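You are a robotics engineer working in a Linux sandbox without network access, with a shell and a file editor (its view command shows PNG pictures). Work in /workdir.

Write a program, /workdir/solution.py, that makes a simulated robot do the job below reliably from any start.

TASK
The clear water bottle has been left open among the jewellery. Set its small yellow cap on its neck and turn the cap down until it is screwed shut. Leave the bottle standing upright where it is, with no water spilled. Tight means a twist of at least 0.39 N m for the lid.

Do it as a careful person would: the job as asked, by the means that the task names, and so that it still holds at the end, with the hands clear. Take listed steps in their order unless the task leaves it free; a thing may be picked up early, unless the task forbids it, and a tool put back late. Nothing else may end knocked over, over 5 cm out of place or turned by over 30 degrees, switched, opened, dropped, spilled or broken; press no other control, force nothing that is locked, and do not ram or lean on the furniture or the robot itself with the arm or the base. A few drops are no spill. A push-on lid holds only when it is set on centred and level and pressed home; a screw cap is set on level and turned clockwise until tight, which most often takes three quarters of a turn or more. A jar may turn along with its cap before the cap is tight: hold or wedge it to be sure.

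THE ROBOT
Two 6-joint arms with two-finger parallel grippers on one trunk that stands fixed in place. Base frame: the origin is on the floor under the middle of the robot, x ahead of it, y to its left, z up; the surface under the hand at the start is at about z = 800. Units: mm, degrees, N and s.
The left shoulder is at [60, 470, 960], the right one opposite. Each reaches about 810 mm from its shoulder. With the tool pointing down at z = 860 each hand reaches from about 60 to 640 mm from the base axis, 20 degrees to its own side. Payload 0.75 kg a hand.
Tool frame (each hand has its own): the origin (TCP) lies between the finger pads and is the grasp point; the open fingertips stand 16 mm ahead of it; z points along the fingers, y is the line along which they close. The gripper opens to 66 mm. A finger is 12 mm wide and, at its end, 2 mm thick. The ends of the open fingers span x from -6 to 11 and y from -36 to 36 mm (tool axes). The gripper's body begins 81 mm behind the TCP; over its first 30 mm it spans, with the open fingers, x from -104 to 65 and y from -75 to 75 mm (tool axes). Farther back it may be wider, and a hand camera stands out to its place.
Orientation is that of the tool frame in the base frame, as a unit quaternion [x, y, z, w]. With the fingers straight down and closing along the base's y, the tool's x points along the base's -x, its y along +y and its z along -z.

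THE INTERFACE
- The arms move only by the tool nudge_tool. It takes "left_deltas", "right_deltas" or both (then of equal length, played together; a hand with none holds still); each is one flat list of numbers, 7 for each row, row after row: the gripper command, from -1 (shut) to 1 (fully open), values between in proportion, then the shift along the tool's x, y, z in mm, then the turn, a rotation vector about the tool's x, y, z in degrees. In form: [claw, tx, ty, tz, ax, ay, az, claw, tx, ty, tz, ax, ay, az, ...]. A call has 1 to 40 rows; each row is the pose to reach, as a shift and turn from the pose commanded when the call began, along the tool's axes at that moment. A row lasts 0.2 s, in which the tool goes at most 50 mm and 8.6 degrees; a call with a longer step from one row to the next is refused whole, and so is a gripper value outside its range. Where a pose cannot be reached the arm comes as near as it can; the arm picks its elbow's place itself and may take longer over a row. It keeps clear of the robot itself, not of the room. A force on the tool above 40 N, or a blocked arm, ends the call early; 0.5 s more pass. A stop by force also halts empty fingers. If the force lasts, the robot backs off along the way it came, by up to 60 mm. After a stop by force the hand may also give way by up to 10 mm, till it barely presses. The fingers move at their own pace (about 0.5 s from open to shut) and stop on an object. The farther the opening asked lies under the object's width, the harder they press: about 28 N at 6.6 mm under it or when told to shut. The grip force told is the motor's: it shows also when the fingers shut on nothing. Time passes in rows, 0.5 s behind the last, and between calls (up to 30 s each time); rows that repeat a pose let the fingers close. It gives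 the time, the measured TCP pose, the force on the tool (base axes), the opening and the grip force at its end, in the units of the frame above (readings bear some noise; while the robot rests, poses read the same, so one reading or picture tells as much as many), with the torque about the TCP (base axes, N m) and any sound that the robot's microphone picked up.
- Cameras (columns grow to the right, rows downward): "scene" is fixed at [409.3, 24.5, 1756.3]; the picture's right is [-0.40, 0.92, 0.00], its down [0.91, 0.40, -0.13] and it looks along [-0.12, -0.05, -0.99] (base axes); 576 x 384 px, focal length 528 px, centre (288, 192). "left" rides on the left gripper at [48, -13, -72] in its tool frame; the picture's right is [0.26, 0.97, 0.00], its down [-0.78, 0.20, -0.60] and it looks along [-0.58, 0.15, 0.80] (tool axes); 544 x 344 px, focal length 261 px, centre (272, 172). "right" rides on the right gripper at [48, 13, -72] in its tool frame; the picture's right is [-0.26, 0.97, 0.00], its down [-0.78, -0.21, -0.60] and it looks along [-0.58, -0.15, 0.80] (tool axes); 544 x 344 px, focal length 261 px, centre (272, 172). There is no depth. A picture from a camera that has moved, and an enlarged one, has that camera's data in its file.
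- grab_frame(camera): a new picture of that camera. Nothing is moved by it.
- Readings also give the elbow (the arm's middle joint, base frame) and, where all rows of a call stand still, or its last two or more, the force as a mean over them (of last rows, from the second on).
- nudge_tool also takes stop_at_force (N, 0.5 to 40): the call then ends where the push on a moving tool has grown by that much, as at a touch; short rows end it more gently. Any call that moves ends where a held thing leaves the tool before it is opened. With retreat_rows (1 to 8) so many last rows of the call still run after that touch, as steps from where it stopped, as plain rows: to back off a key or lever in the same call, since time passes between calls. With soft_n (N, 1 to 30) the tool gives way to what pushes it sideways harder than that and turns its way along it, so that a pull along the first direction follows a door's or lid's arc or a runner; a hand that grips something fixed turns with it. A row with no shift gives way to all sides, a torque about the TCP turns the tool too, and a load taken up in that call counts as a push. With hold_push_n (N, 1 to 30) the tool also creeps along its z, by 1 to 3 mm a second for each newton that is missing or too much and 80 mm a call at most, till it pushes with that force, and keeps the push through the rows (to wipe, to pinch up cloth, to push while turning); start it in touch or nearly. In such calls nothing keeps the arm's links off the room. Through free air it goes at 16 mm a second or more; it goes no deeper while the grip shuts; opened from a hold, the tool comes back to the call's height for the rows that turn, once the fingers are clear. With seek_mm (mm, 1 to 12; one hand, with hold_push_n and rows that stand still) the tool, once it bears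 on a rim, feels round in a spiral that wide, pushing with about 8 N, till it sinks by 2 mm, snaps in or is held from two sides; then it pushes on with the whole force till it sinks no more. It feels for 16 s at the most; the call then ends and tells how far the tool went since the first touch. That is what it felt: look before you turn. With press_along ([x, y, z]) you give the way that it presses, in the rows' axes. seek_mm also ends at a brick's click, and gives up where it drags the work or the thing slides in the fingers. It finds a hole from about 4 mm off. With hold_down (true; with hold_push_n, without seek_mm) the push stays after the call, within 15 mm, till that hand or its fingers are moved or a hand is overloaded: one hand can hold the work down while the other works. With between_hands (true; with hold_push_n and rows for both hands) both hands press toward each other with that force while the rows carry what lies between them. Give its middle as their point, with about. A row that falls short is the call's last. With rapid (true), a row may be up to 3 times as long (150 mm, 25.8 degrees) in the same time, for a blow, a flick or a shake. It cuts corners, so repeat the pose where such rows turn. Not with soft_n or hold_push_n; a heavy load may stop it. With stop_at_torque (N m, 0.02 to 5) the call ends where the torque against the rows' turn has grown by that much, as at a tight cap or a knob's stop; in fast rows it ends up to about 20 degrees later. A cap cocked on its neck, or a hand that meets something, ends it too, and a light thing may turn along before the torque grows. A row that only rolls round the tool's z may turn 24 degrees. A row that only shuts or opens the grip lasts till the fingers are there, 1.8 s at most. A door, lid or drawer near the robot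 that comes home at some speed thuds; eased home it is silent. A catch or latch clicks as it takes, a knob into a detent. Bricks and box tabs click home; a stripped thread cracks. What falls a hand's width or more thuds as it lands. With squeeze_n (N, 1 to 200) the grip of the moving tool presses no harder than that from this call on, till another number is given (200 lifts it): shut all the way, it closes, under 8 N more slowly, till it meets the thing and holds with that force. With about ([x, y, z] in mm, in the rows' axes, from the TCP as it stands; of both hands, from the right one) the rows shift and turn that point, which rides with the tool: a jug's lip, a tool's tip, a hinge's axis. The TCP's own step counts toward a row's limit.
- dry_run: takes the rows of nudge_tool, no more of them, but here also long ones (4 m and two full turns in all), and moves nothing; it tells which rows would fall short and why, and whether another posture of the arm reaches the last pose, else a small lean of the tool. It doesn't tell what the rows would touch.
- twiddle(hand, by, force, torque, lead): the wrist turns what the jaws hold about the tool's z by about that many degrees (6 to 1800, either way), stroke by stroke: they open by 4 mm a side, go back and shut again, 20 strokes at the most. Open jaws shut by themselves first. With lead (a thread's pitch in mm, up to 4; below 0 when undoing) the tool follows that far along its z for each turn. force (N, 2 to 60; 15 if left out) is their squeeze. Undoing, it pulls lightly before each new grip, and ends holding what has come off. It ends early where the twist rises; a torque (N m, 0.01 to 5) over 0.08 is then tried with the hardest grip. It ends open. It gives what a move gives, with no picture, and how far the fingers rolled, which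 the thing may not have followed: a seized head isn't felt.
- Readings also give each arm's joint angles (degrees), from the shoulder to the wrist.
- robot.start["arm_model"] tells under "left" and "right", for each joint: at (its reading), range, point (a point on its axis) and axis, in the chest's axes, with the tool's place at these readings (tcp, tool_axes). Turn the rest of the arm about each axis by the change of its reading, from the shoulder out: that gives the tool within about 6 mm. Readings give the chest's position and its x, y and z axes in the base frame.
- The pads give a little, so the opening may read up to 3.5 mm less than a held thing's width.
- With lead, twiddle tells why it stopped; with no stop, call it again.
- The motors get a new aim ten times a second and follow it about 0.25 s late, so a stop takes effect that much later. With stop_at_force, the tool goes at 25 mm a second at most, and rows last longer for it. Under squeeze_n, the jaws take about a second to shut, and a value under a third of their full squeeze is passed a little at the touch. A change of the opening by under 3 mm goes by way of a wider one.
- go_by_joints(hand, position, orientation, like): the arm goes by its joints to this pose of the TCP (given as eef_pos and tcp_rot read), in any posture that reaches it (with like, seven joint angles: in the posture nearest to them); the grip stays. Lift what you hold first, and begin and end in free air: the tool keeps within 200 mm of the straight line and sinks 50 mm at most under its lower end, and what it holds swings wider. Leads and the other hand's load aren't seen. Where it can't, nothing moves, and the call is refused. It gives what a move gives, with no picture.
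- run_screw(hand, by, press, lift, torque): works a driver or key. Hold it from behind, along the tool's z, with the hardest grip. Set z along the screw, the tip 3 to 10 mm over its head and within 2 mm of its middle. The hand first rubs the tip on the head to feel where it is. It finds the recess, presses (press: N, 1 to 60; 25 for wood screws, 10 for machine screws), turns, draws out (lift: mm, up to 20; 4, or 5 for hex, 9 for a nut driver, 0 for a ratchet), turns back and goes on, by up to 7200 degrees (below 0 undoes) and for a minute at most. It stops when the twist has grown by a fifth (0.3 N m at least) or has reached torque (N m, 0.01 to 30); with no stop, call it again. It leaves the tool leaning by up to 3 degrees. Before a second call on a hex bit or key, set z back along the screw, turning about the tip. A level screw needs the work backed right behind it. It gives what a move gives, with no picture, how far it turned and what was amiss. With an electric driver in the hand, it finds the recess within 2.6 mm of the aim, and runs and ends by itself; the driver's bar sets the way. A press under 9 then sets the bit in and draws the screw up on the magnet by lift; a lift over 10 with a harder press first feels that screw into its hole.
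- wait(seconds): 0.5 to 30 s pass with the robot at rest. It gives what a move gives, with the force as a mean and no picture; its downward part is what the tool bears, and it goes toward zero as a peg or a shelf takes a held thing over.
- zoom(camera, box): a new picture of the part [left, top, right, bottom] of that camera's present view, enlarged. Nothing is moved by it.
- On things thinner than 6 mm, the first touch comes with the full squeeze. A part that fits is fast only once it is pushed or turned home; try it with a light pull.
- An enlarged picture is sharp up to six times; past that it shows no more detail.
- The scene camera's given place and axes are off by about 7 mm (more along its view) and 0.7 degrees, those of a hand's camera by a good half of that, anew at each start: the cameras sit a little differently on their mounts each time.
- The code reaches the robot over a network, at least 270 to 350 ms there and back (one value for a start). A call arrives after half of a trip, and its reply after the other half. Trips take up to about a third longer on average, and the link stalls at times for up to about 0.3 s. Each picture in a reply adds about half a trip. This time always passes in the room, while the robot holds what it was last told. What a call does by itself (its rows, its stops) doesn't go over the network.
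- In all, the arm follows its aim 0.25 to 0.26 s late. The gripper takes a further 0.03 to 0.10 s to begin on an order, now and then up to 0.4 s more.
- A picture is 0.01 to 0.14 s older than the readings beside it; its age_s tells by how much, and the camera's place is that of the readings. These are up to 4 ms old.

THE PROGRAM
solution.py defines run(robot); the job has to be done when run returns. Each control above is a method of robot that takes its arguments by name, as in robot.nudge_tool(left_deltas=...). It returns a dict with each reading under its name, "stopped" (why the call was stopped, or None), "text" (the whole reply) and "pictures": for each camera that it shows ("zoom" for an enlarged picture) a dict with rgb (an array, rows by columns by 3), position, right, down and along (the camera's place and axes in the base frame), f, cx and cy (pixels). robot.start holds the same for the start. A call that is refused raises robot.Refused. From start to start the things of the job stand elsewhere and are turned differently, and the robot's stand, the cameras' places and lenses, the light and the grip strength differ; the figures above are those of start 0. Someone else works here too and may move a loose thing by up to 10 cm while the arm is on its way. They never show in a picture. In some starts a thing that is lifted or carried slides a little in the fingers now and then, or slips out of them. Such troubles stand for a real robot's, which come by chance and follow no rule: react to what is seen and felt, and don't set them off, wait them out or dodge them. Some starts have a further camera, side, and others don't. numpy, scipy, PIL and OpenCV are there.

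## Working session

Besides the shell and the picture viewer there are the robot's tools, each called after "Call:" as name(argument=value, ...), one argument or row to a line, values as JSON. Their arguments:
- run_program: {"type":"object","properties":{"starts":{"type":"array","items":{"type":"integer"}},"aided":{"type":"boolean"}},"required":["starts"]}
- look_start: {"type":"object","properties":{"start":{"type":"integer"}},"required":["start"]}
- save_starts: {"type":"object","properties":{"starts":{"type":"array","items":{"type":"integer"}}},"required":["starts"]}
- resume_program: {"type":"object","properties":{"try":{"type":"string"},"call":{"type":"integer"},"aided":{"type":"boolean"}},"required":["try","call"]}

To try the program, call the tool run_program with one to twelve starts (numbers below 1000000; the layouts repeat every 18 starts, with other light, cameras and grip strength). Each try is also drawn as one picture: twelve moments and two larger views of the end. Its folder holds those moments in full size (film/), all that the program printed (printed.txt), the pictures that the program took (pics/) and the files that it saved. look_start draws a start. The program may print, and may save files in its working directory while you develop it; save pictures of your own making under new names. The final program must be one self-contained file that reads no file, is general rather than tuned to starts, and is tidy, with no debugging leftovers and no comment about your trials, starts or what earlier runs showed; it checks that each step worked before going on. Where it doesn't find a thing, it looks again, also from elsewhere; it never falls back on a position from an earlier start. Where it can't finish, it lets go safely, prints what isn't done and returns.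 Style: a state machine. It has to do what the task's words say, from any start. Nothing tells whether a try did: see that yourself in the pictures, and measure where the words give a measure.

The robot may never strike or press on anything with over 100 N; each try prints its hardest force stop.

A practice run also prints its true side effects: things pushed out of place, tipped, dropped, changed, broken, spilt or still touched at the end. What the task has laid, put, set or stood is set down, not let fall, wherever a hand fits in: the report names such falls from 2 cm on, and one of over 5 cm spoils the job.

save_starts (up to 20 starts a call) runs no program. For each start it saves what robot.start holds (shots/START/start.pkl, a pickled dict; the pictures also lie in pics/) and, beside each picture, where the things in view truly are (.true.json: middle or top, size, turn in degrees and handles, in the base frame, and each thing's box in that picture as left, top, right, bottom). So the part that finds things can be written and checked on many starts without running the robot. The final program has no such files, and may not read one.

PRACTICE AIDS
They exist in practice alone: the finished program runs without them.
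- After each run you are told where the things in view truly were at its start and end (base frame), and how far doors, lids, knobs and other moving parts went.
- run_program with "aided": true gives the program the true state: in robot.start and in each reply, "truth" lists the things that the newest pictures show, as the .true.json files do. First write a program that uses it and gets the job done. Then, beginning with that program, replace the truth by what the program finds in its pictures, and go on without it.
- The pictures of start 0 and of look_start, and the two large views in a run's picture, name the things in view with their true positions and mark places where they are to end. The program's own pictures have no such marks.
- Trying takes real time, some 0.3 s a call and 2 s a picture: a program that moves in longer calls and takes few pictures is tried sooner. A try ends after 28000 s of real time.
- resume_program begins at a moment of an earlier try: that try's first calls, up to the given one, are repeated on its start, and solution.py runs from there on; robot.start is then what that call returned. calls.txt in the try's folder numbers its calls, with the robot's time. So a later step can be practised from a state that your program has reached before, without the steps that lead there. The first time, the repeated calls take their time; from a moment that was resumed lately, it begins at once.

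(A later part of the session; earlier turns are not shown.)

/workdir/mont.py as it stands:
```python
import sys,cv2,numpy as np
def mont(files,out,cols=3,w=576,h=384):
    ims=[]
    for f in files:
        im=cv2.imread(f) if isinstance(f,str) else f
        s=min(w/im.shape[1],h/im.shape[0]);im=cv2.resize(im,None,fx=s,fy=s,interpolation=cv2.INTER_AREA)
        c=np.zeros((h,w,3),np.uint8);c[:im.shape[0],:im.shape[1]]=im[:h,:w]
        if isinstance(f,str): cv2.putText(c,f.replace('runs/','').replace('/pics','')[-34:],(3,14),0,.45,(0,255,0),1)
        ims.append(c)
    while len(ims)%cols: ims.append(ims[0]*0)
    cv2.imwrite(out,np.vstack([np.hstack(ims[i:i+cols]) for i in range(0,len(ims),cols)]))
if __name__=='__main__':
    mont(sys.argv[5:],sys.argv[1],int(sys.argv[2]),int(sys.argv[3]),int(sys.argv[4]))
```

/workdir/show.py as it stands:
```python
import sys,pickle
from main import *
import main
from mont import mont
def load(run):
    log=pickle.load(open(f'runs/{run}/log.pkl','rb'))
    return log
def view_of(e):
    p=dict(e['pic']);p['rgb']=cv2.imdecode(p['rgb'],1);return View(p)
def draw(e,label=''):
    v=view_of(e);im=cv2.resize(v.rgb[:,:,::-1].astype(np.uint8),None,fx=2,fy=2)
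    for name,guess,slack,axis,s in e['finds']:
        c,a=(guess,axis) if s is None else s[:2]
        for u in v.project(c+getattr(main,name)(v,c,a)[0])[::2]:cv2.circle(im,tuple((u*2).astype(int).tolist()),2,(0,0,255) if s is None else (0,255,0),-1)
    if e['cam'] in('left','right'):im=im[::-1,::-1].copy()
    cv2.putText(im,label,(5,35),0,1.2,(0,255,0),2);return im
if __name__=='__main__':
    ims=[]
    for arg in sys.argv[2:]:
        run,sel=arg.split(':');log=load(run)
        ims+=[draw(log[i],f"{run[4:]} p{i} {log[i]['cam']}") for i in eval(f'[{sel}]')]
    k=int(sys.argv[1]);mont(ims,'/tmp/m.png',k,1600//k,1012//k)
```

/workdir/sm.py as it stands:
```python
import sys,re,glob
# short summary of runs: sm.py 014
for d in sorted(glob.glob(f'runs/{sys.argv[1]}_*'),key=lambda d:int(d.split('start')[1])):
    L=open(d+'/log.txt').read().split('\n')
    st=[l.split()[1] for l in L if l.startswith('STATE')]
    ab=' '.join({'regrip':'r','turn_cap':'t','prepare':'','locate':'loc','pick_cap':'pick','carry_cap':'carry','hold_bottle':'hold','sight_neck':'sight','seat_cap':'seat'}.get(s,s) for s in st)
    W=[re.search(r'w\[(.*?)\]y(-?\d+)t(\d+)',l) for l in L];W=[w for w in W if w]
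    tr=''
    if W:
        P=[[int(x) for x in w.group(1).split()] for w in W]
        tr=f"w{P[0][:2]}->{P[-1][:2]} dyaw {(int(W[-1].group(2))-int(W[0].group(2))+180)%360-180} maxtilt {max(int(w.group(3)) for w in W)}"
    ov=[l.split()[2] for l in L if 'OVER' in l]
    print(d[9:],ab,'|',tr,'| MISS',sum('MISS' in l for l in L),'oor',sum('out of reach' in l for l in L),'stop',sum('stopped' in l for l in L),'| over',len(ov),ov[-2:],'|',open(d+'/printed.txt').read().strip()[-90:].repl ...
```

Call:
run_program(
  starts=[2,5,7,9,12,14],
  aided=true,
)

```text
start 2: the program ran to its end; ended at 240 s after 175 calls; force stops 0; side effects: none; picture: runs/014_start2/film.png
truly, at the start (base frame, mm): water bottle middle [528.0, 60.0, 906.0], turned -178.0 degrees; lid middle [370.0, -130.0, 806.0], turned -90.0 degrees
truly, at the end (base frame, mm): water bottle middle [528.0, 62.0, 906.0], turned 170.0 degrees; lid middle [528.0, 62.0, 1010.0], turned 10.0 degrees; scale tare key middle [498.0, 364.0, 819.0], slid to -0.0 (shut 0.0, open 2.0); dull gold band middle [535.0, 255.0, 805.0], turned -80.0 degrees; green ring dish middle [550.0, 240.0, 809.0], turned -90.0 degrees; dull silver twist ring middle [562.0, 222.0, 805.0], turned -30.0 degrees; rose gold butterfly bracelet chain middle [599.0, -270.0, 844.0]; rose gold knot ring middle [559.0, -341.0, 820.0], turned -91.0 degrees; rose gold marquise ring middle [529.0, -410.0, 820.0], turned -88.0 degrees; jewellery scale middle [545.0, 400.0, 811.0], turned -90.0 degrees; pearl sprig ring middle [552.0, -409.0, 820.0], turned -88.0 degrees; bracelet display block middle [618.0, -232.0, 827.0], turned -90.0 degrees; silver butterfly bracelet chain middle [636.0, -269.0, 846.0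]; knot ring tray middle [594.0, -342.0, 811.0], turned -91.0 degrees; rose gold spiral ring middle [572.0, -408.0, 819.0], turned -88.0 degrees
truly, parts that move: scale tare key slides from 0 (shut) to 2 (open) mm: -0 at the start, -0 to -0 on the way, -0 at the end; cleaner start key slides from 0 (shut) to 2 (open) mm: -0 at the start, -0 to -0 on the way, -0 at the end; cleaner lid turns from 0 (shut) to 105 (open) degrees: -0 at the start, -0 to -0 on the way, -0 at the end
Done: the cap is screwed home, turned 312 degrees to 0.67 N m.

start 5: the program ran to its end; ended at 538 s after 474 calls; force stops 0; side effects: none; picture: runs/014_start5/film.png
truly, at the start (base frame, mm): water bottle middle [618.0, 89.0, 906.0], turned 115.0 degrees; lid middle [370.0, -80.0, 806.0], turned -90.0 degrees; rose gold butterfly bracelet chain middle [596.0, -143.0, 844.0]
truly, at the end (base frame, mm): water bottle middle [610.0, 95.0, 906.0], turned -20.0 degrees; lid middle [610.0, 95.0, 1010.0], turned -112.0 degrees; dull gold band middle [535.0, 305.0, 805.0], turned -80.0 degrees; rose gold marquise ring middle [529.0, -360.0, 820.0], turned -88.0 degrees; scale tare key middle [498.0, 414.0, 819.0], slid to -0.0 (shut 0.0, open 2.0); green ring dish middle [550.0, 290.0, 809.0], turned -90.0 degrees; pearl sprig ring middle [552.0, -359.0, 820.0], turned -88.0 degrees; gold bar ring middle [510.0, -423.0, 820.0], turned -91.0 degrees; rose gold bar ring middle [531.0, -424.0, 820.0], turned -91.0 degrees; rose gold spiral ring middle [572.0, -358.0, 819.0], turned -88.0 degrees; shell ring tray middle [564.0, -359.0, 811.0], turned -88.0 degrees; knot ring tray middle [594.0, -292.0, 811.0], turned -91.0 degrees; rose gold wreath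 ring middle [552.0, -422.0, 819.0], turned -91.0 degrees; bracelet display block middle [618.0, -182.0, 827.0], turned -90.0 degrees
truly, parts that move: cleaner start key slides from 0 (shut) to 2 (open) mm: -0 at the start, -0 to -0 on the way, -0 at the end; cleaner lid turns from 0 (shut) to 105 (open) degrees: -0 at the start, -0 to -0 on the way, -0 at the end; scale tare key slides from 0 (shut) to 2 (open) mm: -0 at the start, -0 to -0 on the way, -0 at the end
Not done: the cap is not on the bottle; the cap is nowhere to be seen.

start 7: the program ran to its end; ended at 187 s after 132 calls; force stops 0; side effects: none; picture: runs/014_start7/film.png
truly, at the start (base frame, mm): water bottle middle [473.0, -14.0, 907.0], turned 131.0 degrees; lid middle [370.0, -30.0, 806.0], turned -90.0 degrees; rose gold butterfly bracelet middle [599.0, -132.0, 854.0], turned -88.0 degrees; rose gold marquise ring middle [530.0, -309.0, 820.0], turned -88.0 degrees
truly, at the end (base frame, mm): water bottle middle [472.0, -18.0, 907.0], turned 128.0 degrees; lid middle [470.0, -18.0, 1010.0], turned 84.0 degrees; rose gold marquise ring middle [530.0, -309.0, 820.0], turned -88.0 degrees; gold bar ring middle [510.0, -373.0, 820.0], turned -91.0 degrees; pearl sprig ring middle [552.0, -308.0, 820.0], turned -88.0 degrees; rose gold bar ring middle [531.0, -373.0, 820.0], turned -91.0 degrees; rose gold butterfly bracelet chain middle [599.0, -170.0, 844.0]; rose gold butterfly bracelet middle [599.0, -132.0, 854.0], turned -88.0 degrees; rose gold spiral ring middle [573.0, -308.0, 819.0], turned -88.0 degrees; shell ring tray middle [564.0, -309.0, 811.0], turned -88.0 degrees; rose gold wreath ring middle [552.0, -372.0, 819.0], turned -91.0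 degrees; dull gold band middle [535.0, 355.0, 805.0], turned -80.0 degrees; wreath ring tray middle [545.0, -375.0, 811.0], turned -91.0 degrees; green ring dish middle [550.0, 340.0, 809.0], turned -90.0 degrees; dull silver twist ring middle [562.0, 322.0, 805.0], turned -30.0 degrees; knot ring tray middle [595.0, -242.0, 811.0], turned -91.0 degrees
Done: the cap is screwed home, turned 273 degrees to 0.61 N m.

start 9: the program ran to its end; ended at 260 s after 206 calls; force stops 3, the hardest at 40 N; side effects: none; picture: runs/014_start9/film.png
truly, at the start (base frame, mm): water bottle middle [478.0, -3.0, 907.0], turned -115.0 degrees; lid middle [370.0, -80.0, 806.0], turned -90.0 degrees; rose gold butterfly bracelet middle [599.0, -182.0, 854.0], turned -88.0 degrees; rose gold butterfly bracelet chain middle [596.0, -143.0, 844.0]; rose gold marquise ring middle [530.0, -359.0, 820.0], turned -88.0 degrees; silver knot ring middle [581.0, -290.0, 820.0], turned -92.0 degrees; pearl sprig ring middle [552.0, -359.0, 820.0], turned -88.0 degrees; silver butterfly bracelet middle [636.0, -181.0, 854.0], turned -88.0 degrees; gold bar ring middle [510.0, -423.0, 820.0], turned -91.0 degrees; bracelet display block middle [618.0, -182.0, 827.0], turned -90.0 degrees; silver butterfly bracelet chain middle [636.0, -219.0, 846.0]; silver butterfly bracelet chain middle [634.0, -144.0, 846.0]; cleaning drawer middle [403.0, 90.0, 699.0], slid to 0.0 (shut 0.0, open 280.0); rose gold spiral ring middle [573.0, -358.0, 819.0], turned -88.0 degrees; rose gold blossom ring middle [602.0, -292.0, 819.0], turned -91.0 degrees; knot ring tray middle [595.0, -292.0, 811.0], turned -91.0 degrees
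truly, at the end (base frame, mm): water bottle middle [474.0, -4.0, 907.0], turned -126.0 degrees; lid middle [472.0, -4.0, 1010.0], turned 21.0 degrees; rose gold marquise ring middle [530.0, -359.0, 820.0], turned -88.0 degrees; rose gold knot ring middle [559.0, -291.0, 820.0], turned -91.0 degrees; dull gold band middle [535.0, 305.0, 805.0], turned -80.0 degrees; rose gold butterfly bracelet middle [599.0, -182.0, 854.0], turned -88.0 degrees; green ring dish middle [550.0, 290.0, 809.0], turned -90.0 degrees; pearl sprig ring middle [552.0, -359.0, 820.0], turned -88.0 degrees; dull silver twist ring middle [562.0, 272.0, 805.0], turned -30.0 degrees; rose gold butterfly bracelet chain middle [596.0, -143.0, 844.0]; gold bar ring middle [510.0, -423.0, 820.0], turned -91.0 degrees; silver knot ring middle [581.0, -290.0, 820.0], turned -92.0 degrees; rose gold spiral ring middle [573.0, -358.0, 819.0], turned -88.0 degrees; rose gold bar ring middle [531.0, -424.0, 820.0], turned -91.0 degrees; shell ring tray middle [564.0, -359.0, 811.0], turned -88.0 degrees; silver butterfly bracelet middle [636.0, -181.0, 854.0], turned -88.0 degrees
truly, parts that move: cleaning drawer slides from 0 (shut) to 280 (open) mm: 0 at the start, 0 to 0 on the way, 0 at the end
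Done: the cap is screwed home, turned 291 degrees to 0.59 N m.

start 12: the program ran to its end; ended at 180 s after 133 calls; force stops 0; side effects: none; picture: runs/014_start12/film.png
truly, at the start (base frame, mm): water bottle middle [455.0, -49.0, 906.0], turned 171.0 degrees; lid middle [370.0, -80.0, 806.0], turned -90.0 degrees; rose gold marquise ring middle [529.0, -360.0, 820.0], turned -88.0 degrees
truly, at the end (base frame, mm): water bottle middle [457.0, -46.0, 906.0], turned 169.0 degrees; lid middle [457.0, -46.0, 1010.0], turned 80.0 degrees; dull gold band middle [535.0, 305.0, 805.0], turned -80.0 degrees; scale tare key middle [498.0, 414.0, 819.0], slid to -0.0 (shut 0.0, open 2.0); rose gold marquise ring middle [529.0, -360.0, 820.0], turned -88.0 degrees; green ring dish middle [550.0, 290.0, 809.0], turned -90.0 degrees; rose gold butterfly bracelet chain middle [599.0, -220.0, 844.0]; dull silver twist ring middle [562.0, 272.0, 805.0], turned -30.0 degrees; pearl sprig ring middle [552.0, -359.0, 820.0], turned -88.0 degrees; gold bar ring middle [510.0, -423.0, 820.0], turned -91.0 degrees; rose gold spiral ring middle [572.0, -358.0, 819.0], turned -88.0 degrees; rose gold bar ring middle [531.0, -424.0, 820.0], turned -91.0 degrees; shell ring tray middle [564.0, -359.0, 811.0], turned -88.0 degrees; knot ring tray middle [594.0, -292.0, 811.0], turned -91.0 degrees; bracelet display block middle [618.0, -182.0, 827.0], turned -90.0 degrees; rose gold wreath ring middle [552.0, -422.0, 819.0], turned -91.0 degrees
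truly, parts that move: scale tare key slides from 0 (shut) to 2 (open) mm: -0 at the start, -0 to -0 on the way, -0 at the end
Done: the cap is screwed home, turned 272 degrees to 0.60 N m.

start 14: the program ran to its end; ended at 209 s after 139 calls; force stops 0; side effects: none; picture: runs/014_start14/film.png
truly, at the start (base frame, mm): water bottle middle [513.0, 181.0, 906.0], turned 2.0 degrees; lid middle [370.0, -80.0, 806.0], turned -90.0 degrees; green ring dish middle [550.0, 290.0, 809.0], turned -90.0 degrees; rose gold butterfly bracelet chain middle [596.0, -143.0, 844.0]
truly, at the end (base frame, mm): water bottle middle [511.0, 183.0, 906.0], turned 3.0 degrees; lid middle [394.0, -45.0, 806.0], turned -84.0 degrees; dull gold band middle [535.0, 305.0, 805.0], turned -80.0 degrees; rose gold marquise ring middle [529.0, -360.0, 820.0], turned -88.0 degrees; green ring dish middle [550.0, 290.0, 809.0], turned -90.0 degrees; rose gold butterfly bracelet chain middle [599.0, -220.0, 844.0]; dull silver twist ring middle [562.0, 272.0, 805.0], turned -30.0 degrees; pearl sprig ring middle [552.0, -359.0, 820.0], turned -88.0 degrees; gold bar ring middle [510.0, -423.0, 820.0], turned -91.0 degrees; rose gold bar ring middle [531.0, -424.0, 820.0], turned -91.0 degrees; rose gold spiral ring middle [572.0, -358.0, 819.0], turned -88.0 degrees; shell ring tray middle [564.0, -359.0, 811.0], turned -88.0 degrees; knot ring tray middle [594.0, -292.0, 811.0], turned -91.0 degrees; rose gold wreath ring middle [552.0, -422.0, 819.0], turned -91.0 degrees; bracelet display block middle [618.0, -182.0, 827.0], turned -90.0 degrees; white shell ring middle [593.0, -359.0, 819.0], turned -88.0 degrees
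truly, parts that move: cleaner start key slides from 0 (shut) to 2 (open) mm: -0 at the start, -0 to -0 on the way, -0 at the end; cleaner lid turns from 0 (shut) to 105 (open) degrees: -0 at the start, -0 to -0 on the way, -0 at the end
Not done: the cap is not on the bottle; the step 'sight_neck' keeps failing.
```

```bash
cd /workdir && python sm.py 014; sed -n '/STATE sight/,$p' runs/014_start14/log.txt | head -16 | sed -E 's/ q \[[^]]*\]//'| cut -c1-170; echo; grep -B3 -A2 "stopped in" runs/014_start9/log.txt | head -24 | cut -c1-230; echo; grep "MISS" runs/014_start5/log.txt | awk '{printf "%s:%s ",$1,$3}'
```

```text
start2  loc pick carry hold sight seat r t r t r t r t inspect r t inspect finish | w[528, 60]->[528, 62] dyaw -12 maxtilt 2 | MISS 4 oor 0 stop 0 | over 8 ['13.9', '10.1'] | turned 312 degrees to 0.67 N m.
start5  loc pick carry hold relocate_bottle carry hold sight seat r t r t r t r t r t r t r t inspect r t inspect r t inspect r t r t inspect r start_over loc let_go_safely | w[618, 89]->[610, 95] dyaw -135 maxtilt 3 | MISS 106 oor 0 stop 0 | over 6 ['22.8', '15.6'] | Not done: the cap is not on the bottle; the cap is nowhere to be seen.
start7  loc pick carry hold sight seat r t r t r t inspect finish | w[473, -14]->[472, -18] dyaw -3 maxtilt 2 | MISS 0 oor 0 stop 0 | over 5 ['14.0', '9.6'] | turned 273 degrees to 0.61 N m.
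start9  loc pick carry hold sight seat r r t r t recover r r t recover recover r t inspect finish | w[478, -3]->[474, -4] dyaw -11 maxtilt 2 | MISS 5 oor 0 stop 3 | over 7 ['15.3', '11.7'] | turned 291 degrees to 0.59 N m.
start12  loc pick carry hold sight seat r t r t r t inspect finish | w[455, -49]->[457, -46] dyaw -2 maxtilt 2 | MISS 3 oor 0 stop 0 | over 4 ['15.6', '8.7'] | turned 272 degrees to 0.60 N m.
start14  loc pick carry hold sight seat sight seat sight seat sight seat sight seat sight seat sight seat sight seat sight seat sight seat let_go_safely | w[513, 181]->[511, 183] dyaw 1 maxtilt 1 | MISS 9 oor 0 stop 0 | over 14 ['19.6', '20.8'] | Not done: the cap is not on the bottle; the step 'sight_neck' keeps failing.
STATE sight_neck 53.2 turned 0 twist 0.00 heads 56 -24 -81 drift [0. 0. 0.]
#33 54.7 l [463.9 301.8 1062.4] miss [-2. 0.3 -0.6] e [-0.6 1.6 7.6] h-24 F [2 1 8] Mz -0.04 0.01 g 30.2 w[513 181 907]y3t0 l[469 299 1047]y-81t5
 p14 left cap_ [468.7 299.5 1048.9] d [-1.4 -1.7 -1.9] tilt [1.3 0.8] 0.90 0.78 tool [5.7 -0.1 13.4]
 p15 left ring [519.3 183.2 1013.9] d [10.5 -15.9 14.4] tilt [0.5 6.7] 0.95 0.63 tool [-36.6 -85.2 104.4]
#36 58.2 l [497.1 191.2 1055.8] miss [-2.6 -0.8 -6.5] e [-1.9 4.2 -1.4] h-24 F [-11 10 -6] Mz -0.05 0.00 g 30.2 w[513 181 906]y3t0 l[503 188 1041]y-81t5
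STATE seat_cap 58.2 turned 0 twist 0.00 heads 56 -24 -81 drift [0. 0. 0.]
 p16 left cap_ [502.4 188.4 1043.5] d [0.5 -0.5 1.2] tilt [1.8 0.5] 0.86 0.78 tool [4.3 -0.3 13.]
 p16 left ring [510.6 178.9 1004.1] d [-8.6 -4.3 -9.7] tilt [-1.5 5.9] 0.61 0.65 tool [23.5 -5.3 49.2]
 OVER 9.3 40.2 ang 6.3
#38 60.6 l [504.8 183.4 1046.6] miss [0.4 -2.3 4.4] e [-1.4 0.4 6.9] h-24 F [1 -2 7] Mz 0.06 0.00 g 30.2 w[513 181 906]y3t0 l[510 178 1032]y-81t3
 p17 left cap_ [510. 179.9 1034.2] d [-0.6 0.6 -0.7] tilt [-0.5 6.6] 0.89 0.71 tool [5.4 0. 12.8]
 p17 left ring [511. 180.2 1002.8] d [0.4 1.3 -1.4] tilt [1.2 4.5] 0.57 0.67 tool [28.6 3.4 33.8]
 OVER 3.3 31.3 ang 1.9
#40 62.5 l [505.8 186.4 1040.3] miss [-0.5 0.7 -1.4] e [-3.1 1.5 1.5] h-25 F [-12 9 -5] Mz -0.07 -0.04 g 30.2 w[513 181 906]y3t0 l[511 182 1025]y-81t2
 p18 left cap_ [511.2 183.7 1027.9] d [0.4 0.4 0.2] tilt [0.5 4.7] 0.87 0.72 tool [5.1 0.6 12.8]
 p18 left ring [511.5 180.4 1003.5] d [0.5 0.2 0.8] tilt [-0.7 5.4] 0.89 0.83 tool [21.9 -0.8 30.7]

#108 144.0 l [480.8 5.3 1035.9] miss [2.7 0.2 -2.] e [-1.6 0.9 2.5] h-98 F [-29 20 -3] Mz 0.23 0.08 g 30.5 q [35 46 36 44 79 -61] w[476 -3 907]y-119t1 l[475 -6 1012]y113t1
#109 145.2 l [481.8 4.8 1035.5] miss [1. -0.5 -0.9] e [-2.1 0.2 -2.] h-97 F [5 -1 5] Mz -0.37 0.15 g 30.5 q [35 46 35 44 79 -61] w[477 -4 907]y-119t1 l[477 -7 1012]y113t1
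#110 146.6 l [482.6 4.7 1035.8] e [-1.3 0.1 -1.7] h-97 F [-2 2 1] Mz -0.28 -0.07 g 59.4 q [35 46 35 44 79 -61] w[476 -4 907]y-119t1 l[475 -5 1012]y114t1
#111 147.9 l [485.8 16.2 1033.5] e [-0.1 -13.2 -28.3] h-97 F [-28 20 -9] Mz 0.21 -0.05 g 59.4 q [35 44 40 42 77 -63] w[476 -4 907]y-119t1 l[475 -5 1012]y114t1 stops so far: 1, the hardest at 40 N stopped in row 2 (left hand): the 
STATE recover 147.9 turned 184 twist 0.14 heads 74 -6 -98 drift [-2.8 -8.3 27.9]
#112 148.9 l [488. 15.1 1036.1] miss [2.2 -1.1 2.1] e [-1. -0.4 0.2] h-97 F [-29 20 -9] Mz 0.12 -0.06 g 59.4 q [35 44 38 42 78 -63] w[476 -4 907]y-119t1 l[475 -5 1012]y114t1 stops so far: 1, the hardest at 40 N
--
#162 207.5 l [482.6 5. 1034.2] miss [4.4 2. -0.8] e [0.7 0. 0.5] h-94 F [-27 17 -2] Mz 0.81 -0.37 g 30.2 q [35 43 42 47 74 -61] w[475 -4 907]y-121t1 l[477 -4 1011]y31t1 stops so far: 1, the hardest at 40 N
#163 208.5 l [482.6 5.5 1034.7] miss [4.4 2.9 -1.2] e [0.9 0.7 0.2] h-97 F [-29 20 -2] Mz 0.62 -0.39 g 30.2 q [34 46 38 48 78 -62] w[475 -4 907]y-122t1 l[477 -4 1011]y28t1 stops so far: 1, the hardest at 40 N
#164 209.5 l [482.9 5.6 1035.2] miss [0.3 0.1 0.] e [-2. -2. -4.8] h-98 F [-32 21 -7] Mz 0.33 -0.07 g 30.2 q [34 46 36 48 79 -62] w[475 -4 907]y-122t1 l[477 -4 1011]y28t1 stops so far: 1, the hardest at 40 N
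#165 210.4 l [482.8 5.7 1035.2] e [-2.1 -1.9 -4.8] h-98 F [0 0 -1] Mz -0.10 -0.14 g 44.2 q [34 46 36 48 79 -62] w[476 -4 907]y-122t1 l[477 -4 1011]y28t1 stops so far: 2, the hardest at 40 N stopped in row 1 (left hand): the force 
STATE recover 210.4 turned 276 twist 0.56 heads 74 -6 -98 drift [-5.1 -8.8 27.7]
#166 211.4 l [483.1 5.9 1036.5] miss [0.3 0.2 0.8] e [-2. -1.9 -3.9] h-98 F [1 0 -1] Mz -0.30 -0.04 g 58.8 q [34 46 36 48 79 -61] w[476 -4 907]y-122t1 l[477 -4 1011]y28t1 stops so far: 2, the hardest at 40 N
#167 212.6 l [483.5 5.9 1036.6] e [-1.6 -1.9 -3.8] h-98 F [2 -1 0] Mz -0.29 0.06 g 58.8 q [34 46 36 48 79 -61] w[476 -4 907]y-122t1 l[477 -4 1011]y28t1 stops so far: 2, the hardest at 40 N
#168 213.9 l [483.2 16.1 1038.6] e [0.2 -16. -26.3] h-98 F [-28 19 -9] Mz -0.02 -0.01 g 58.8 q [34 44 39 44 78 -63] w[475 -4 907]y-122t1 l[476 -4 1011]y28t1 stops so far: 3, the hardest at 40 N stopped in row 2 (left hand): the fo
STATE recover 213.9 turned 276 twist 0.56 heads 74 -6 -98 drift [-5.1 -8.8 27.7]
#169 214.9 l [484.8 15.5 1042.3] miss [1.6 -0.6 3.2] e [-0.7 -2.7 -1.6] h-97 F [-28 18 -10] Mz 0.21 -0.01 g 58.8 q [34 44 38 45 79 -63] w[475 -4 907]y-122t1 l[476 -4 1011]y28t1 stops so far: 3, the hardest at 40 N

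p14:ring p72:ring p73:ring p74:ring p81:ring p82:ring p83:ring p89:ring p90:ring p91:ring p102:ring p103:ring p104:cap_ p105:ring p106:ring p107:ring p108:ring p109:ring p110:ring p114:cap_ p115:cap_ p116:cap_ p117:cap_ p119:cap_ p120:cap_ p121:cap_ p122:cap_ p124:cap_ p126:cap_ p127:cap_ p129:cap_ p130:cap_ p131:cap_ p132:cap_ p134:cap_ p135:cap_ p136:cap_ p137:cap_ p139:cap_ p140:cap_ p141:cap_ p142:cap_ p144:cap_ p145:cap_ p146:cap_ p147:cap_ p149:cap_ p150:cap_ p151:cap_ p152:cap_ p154:cap_ p155:cap_ p156:cap_ p157:cap_ p159:cap_ p160:cap_ p161:cap_ p162:cap_ p164:cap_ p165:cap_ p166:cap_ p167:cap_ p169:cap_ p170:cap_ p171:cap_ p172:cap_ p174:cap_ p175:cap_ p176:cap_ p177:cap_ p179:cap_ p180:cap_ p181:cap_ p182:cap_ p184:cap_ p185:cap_ p186:cap_ p187:cap_ p189:cap_ p190:cap_ p191:cap_ p192:cap_ p194:cap_ p195:cap_ p196:cap_ p197:cap_ p199:cap_ p200:cap_ p201:cap_ p202:cap_ p204:cap_ p205:cap_ p206:cap_ p207:cap_ p209:cap_ p210:cap_ p211:cap_ p212:cap_ p214:cap_ p215:cap_ p216:cap_ p217:cap_ p219:cap_ p220:cap_ p221:cap_ p222:cap_ 
```

```bash
cd /workdir && sed -n '/STATE sight/,$p' runs/014_start14/log.txt | sed -n '17,34p' | sed -E 's/ q \[[^]]*\]//'| cut -c1-170; echo; grep -n -A14 "STATE turn_cap" runs/014_start5/log.txt | grep -E "#|STATE t" | sed -n '42,80p' | sed -E 's/ q \[[^]]*\]//; s/ e \[[^]]*\]//; s/^[0-9]+.//' | cut -c1-150;  python show.py 3 014_start14:19,20,24 014_start5:72,73,74,14,104 014_start2:$(grep MISS runs/014_start2/log.txt | head -1 | awk '{print substr($1,2)}')
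```

```text
 OVER 1.1 24.6 ang 1.0
#42 64.5 l [505.5 184.6 1034.9] miss [-0.4 -0.6 -2.8] e [-0.1 2.1 3.6] h-25 F [5 -3 7] Mz 0.10 -0.02 g 30.2 w[513 181 906]y3t0 l[511 180 1020]y-81t3
 p19 left cap_ [510.8 181.6 1022.1] d [-0.3 -0.2 -0.5] tilt [-0.7 4.9] 0.86 0.72 tool [5.5 0.3 13.]
 p19 left ring [512. 180.9 1001.9] d [0.5 0.6 -1.6] tilt [3.4 4.3] 0.84 0.63 tool [19.7 1.3 27.5]
 OVER 2.2 20.2 ang 2.9
#44 66.2 l [505. 184.5 1035.1] miss [-3.2 -1.1 -1.7] e [-4.3 -0.4 2.1] h-25 F [-12 7 -4] Mz -0.07 -0.01 g 30.2 w[513 181 907]y3t0 l[510 180 1020]y-82t2
 p20 left cap_ [509.5 181.8 1022.5] d [-0.2 0.2 0.4] tilt [2.3 4.5] 0.88 0.72 tool [5.4 0.4 12.5]
 p20 left ring [511.6 181.2 1003.2] d [-0.3 0.3 1.3] tilt [-0.4 5.8] 0.88 0.82 tool [17.6 2. 27.6]
 OVER 2.6 19.2 ang 2.0
#46 68.7 l [510. 188.4 1036.] miss [3. 2.3 -1.5] e [1.5 -0.9 -13.5] h-25 F [14 -11 3] Mz 0.06 0.02 g 30.2 w[513 181 907]y3t0 l[515 184 1021]y-81t2
 p21 left cap_ [515. 185.2 1023.7] d [0.2 -0.4 0.1] tilt [0.5 4.8] 0.88 0.72 tool [5.1 0.1 12.7]
 p21 left ring [512.3 180.9 1003.9] d [0.6 -0.3 0.7] tilt [-0.2 5.7] 0.92 0.80 tool [20.3 -3.7 25.8]
 OVER 3.7 20.1 ang 0.9
#48 70.7 l [506.1 186.2 1038.6] miss [-1. -0.1 0.5] e [1.7 0.7 -13.] h-25 F [16 -10 1] Mz 0.03 -0.02 g 30.2 w[513 181 907]y3t0 l[511 181 1023]y-81t2
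 p22 left cap_ [511.3 182.9 1026.1] d [0. -0. -0.2] tilt [-0.3 5.5] 0.89 0.78 tool [5.2 0.1 12.9]
 p22 left ring [511.4 180.9 1003.4] d [-0.8 -0. -0.6] tilt [1.4 4.7] 0.90 0.74 tool [21.5 -0.2 28.9]
 OVER 0.5 22.9 ang 1.4
#50 73.6 l [506. 184. 1034.3] miss [-0.7 -1.1 6.4] e [-1.2 1. 11.7] h-26 F [-5 2 6] Mz 0.05 0.01 g 30.2 w[513 181 906]y3t0 l[511 179 1019]y-82t2

#169 223.1 l [620.3 90.3 1016.9] miss [0.4 -0.1 3.5] h-30 F [22 -17 9] Mz 0.05 0.00 g 30.5 w[620 85 907]y110t0 l[621 85 1011]y106t0
#170 224.3 l [619. 90.9 1017.5] miss [-0.3 1. 4.] h-41 F [-16 8 0] Mz 0.16 -0.26 g 30.5 w[620 86 907]y110t0 l[620 86 1011]y96t0
#171 225.8 l [618.7 91. 1018.4] miss [-0.2 1.6 4.8] h-52 F [-24 12 -2] Mz 0.21 -0.03 g 30.5 w[620 86 907]y110t0 l[620 87 1011]y85t1
#172 227.0 l [619.1 90.7 1019.1] miss [0.5 1.9 5.4] h-62 F [-27 11 0] Mz 0.26 -0.02 g 30.5 w[620 86 907]y110t0 l[620 86 1011]y75t1
#173 228.3 l [619. 90.8 1019.] miss [-0.1 0.1 -0.6] h-62 F [-16 7 0] Mz 0.13 -0.13 g 30.5 w[620 86 907]y110t0 l[620 86 1011]y75t0
#174 229.7 l [619.6 92.3 1018.1] h-62 F [1 -1 0] Mz 0.13 -0.03 g 59.5 w[620 86 907]y110t0 l[620 86 1011]y75t0
#175 231.0 l [609. 111.4 1028.7] miss [1.6 0.4 -8.7] h-62 F [29 -14 5] Mz -0.16 0.06 g 59.5 w[620 86 907]y110t0 l[620 86 1011]y75t0
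#176 232.2 l [606.8 110.2 1038.6] miss [-0.8 -0.9 1.2] h-63 F [-5 0 -10] Mz 0.24 -0.04 g 59.5 w[620 86 907]y110t0 l[620 86 1011]y75t0
#178 235.3 l [598. 94.8 1034.] miss [-2.5 0.9 4.8] h-20 F [-19 16 -6] Mz -0.13 -0.04 g 59.5 w[620 86 907]y110t0 l[620 86 1011]y75t0
STATE turn_cap 244.4 turned 215 twist 0.12 heads 61 -20 -63 drift [-3. -3.9 2.2]
#189 245.8 l [619.5 90.9 1017.] miss [-0.1 0.4 3.3] h-31 F [14 -12 6] Mz 0.05 -0.13 g 30.4 w[620 86 907]y110t0 l[620 86 1011]y65t0
#190 247.5 l [618.7 91.5 1017.6] miss [-0.5 1.5 3.3] h-42 F [-22 11 0] Mz 0.14 -0.36 g 30.4 w[619 87 907]y110t0 l[619 87 1011]y54t1
#191 248.8 l [619. 90.9 1018.3] miss [0.1 1.5 3.5] h-53 F [-24 11 1] Mz 0.21 -0.18 g 30.4 w[620 86 907]y110t0 l[620 87 1010]y43t1
#192 250.0 l [619.2 91. 1019.] miss [0.6 2.3 3.7] h-62 F [-26 12 -1] Mz 0.48 -0.50 g 30.4 w[620 86 907]y110t0 l[620 87 1010]y34t1
#193 251.3 l [619.4 91. 1018.8] miss [0.2 0. -0.7] h-63 F [26 -12 13] Mz -0.39 -0.04 g 30.4 w[620 86 907]y109t1 l[620 87 1010]y34t1
#194 252.7 l [619.2 91.2 1018.5] h-62 F [-4 1 0] Mz 0.15 -0.16 g 59.4 w[620 86 907]y109t1 l[621 87 1011]y34t1
#195 254.0 l [608.1 112.5 1024.7] miss [1.9 0.3 -12.9] h-62 F [28 -14 6] Mz -0.16 -0.12 g 59.4 w[619 86 907]y109t1 l[620 88 1011]y34t1
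#196 255.0 l [605.3 112.6 1034.7] miss [-1. 0.4 -3.] h-63 F [-2 -1 -9] Mz 0.19 -0.10 g 59.4 w[619 86 907]y109t1 l[620 88 1011]y34t1
#198 258.2 l [598.6 95.4 1035.7] miss [-1.8 1.8 5.7] h-20 F [-19 16 -6] Mz -0.13 -0.22 g 59.4 w[620 86 907]y109t1 l[620 87 1010]y34t1
STATE turn_cap 268.1 turned 258 twist 0.20 heads 61 -20 -63 drift [-2.9 -4.4 4.]
#209 269.3 l [620.1 91.7 1017.7] miss [0.6 0.1 2.7] h-30 F [21 -17 11] Mz 0.54 -0.45 g 30.4 w[620 86 907]y108t1 l[621 87 1010]y24t1
#210 270.6 l [620.1 92.1 1018.] miss [0.7 0.7 2.7] h-34 F [-11 5 2] Mz 0.65 -0.56 g 30.4 w[620 86 907]y107t1 l[621 87 1010]y20t1
#211 271.6 l [619.2 90.9 1017.8] miss [-0.2 -0.3 2.1] h-38 F [-2 -1 5] Mz 0.14 -0.25 g 30.5 w[619 86 907]y103t1 l[620 86 1010]y17t1
#212 272.9 l [619. 89.8 1018.5] miss [-0.3 -0.6 1.9] h-49 F [-24 10 0] Mz 0.86 -0.73 g 30.7 w[618 86 907]y100t1 l[619 86 1010]y9t1
#213 273.9 l [618.8 89.2 1018.5] miss [-0.4 -0.9 1.5] h-53 F [-25 11 0] Mz 0.93 -0.73 g 30.7 w[618 86 907]y98t1 l[619 86 1010]y6t1
#214 275.2 l [619.2 88.5 1018.6] miss [0.4 -0.7 -0.4] h-53 F [21 -12 11] Mz -0.27 -0.08 g 30.6 w[619 86 907]y97t1 l[620 85 1010]y6t1
#215 276.6 l [619. 89.5 1015.] h-52 F [1 -1 1] Mz -0.06 -0.22 g 59.6 w[619 86 907]y97t1 l[620 85 1010]y6t1
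#216 277.9 l [603.5 108.5 1022.9] miss [1.8 1.7 -12.7] h-52 F [25 -11 4] Mz -0.14 -0.11 g 59.6 w[619 86 907]y97t1 l[620 85 1010]y6t1
#217 279.0 l [599.3 106.1 1033.2] miss [-2.2 -0.6 -2.4] h-52 F [-2 0 -9] Mz 0.12 -0.14 g 59.6 w[619 86 907]y97t1 l[620 85 1010]y6t1
#219 280.9 l [587.5 122.2 1038.7] miss [-1. -1. 1.1] h-51 F [23 -13 5] Mz -0.15 -0.12 g 59.6 w[619 86 907]y97t1 l[619 85 1010]y6t1
STATE turn_cap 298.0 turned 292 twist 0.00 heads 61 -20 -63 drift [-4. -4.3 2.3]
#236 300.0 l [618.8 89.5 1016.9] miss [0.8 -0.4 3.4] h-30 F [17 -12 10] Mz 0.45 -0.30 g 30.4 w[619 85 906]y88t0 l[619 85 1010]y-4t0
#237 301.2 l [618.8 89.3 1017.] miss [1.1 -0.4 3.3] h-34 F [2 -3 6] Mz 0.57 -0.54 g 30.4 w[619 85 906]y85t0 l[619 85 1010]y-7t0
#238 302.3 l [618.6 90.1 1016.9] miss [1.1 0.6 3.] h-38 F [-14 6 2] Mz 0.56 -0.56 g 30.4 w[619 86 907]y81t0 l[619 86 1010]y-11t0
#239 303.3 l [618.6 91.5 1017.3] miss [1.4 2.2 3.2] h-42 F [-22 11 0] Mz 0.71 -0.56 g 30.4 w[618 87 907]y78t0 l[619 87 1010]y-14t1
#240 304.5 l [617.7 90.6 1017.8] miss [0.7 1.6 3.5] h-46 F [-21 11 0] Mz 0.58 -0.14 g 30.4 w[618 87 907]y74t0 l[618 87 1010]y-18t0
#241 305.5 l [618.5 89.8 1017.9] miss [1.7 1. 3.4] h-50 F [-22 11 -1] Mz 0.85 -0.15 g 30.4 w[619 86 907]y70t0 l[619 86 1010]y-21t0
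#242 306.6 l [618.5 89.5 1018.2] miss [1.9 0.9 3.5] h-53 F [-23 11 0] Mz 0.89 -0.30 g 30.4 w[619 86 906]y68t0 l[619 86 1010]y-25t0
#243 307.9 l [618.6 89.4 1018.3] miss [0.1 -0.1 -0.4] h-53 F [-26 14 -1] Mz 0.34 0.02 g 30.4 w[619 86 907]y68t0 l[619 86 1010]y-24t0
```

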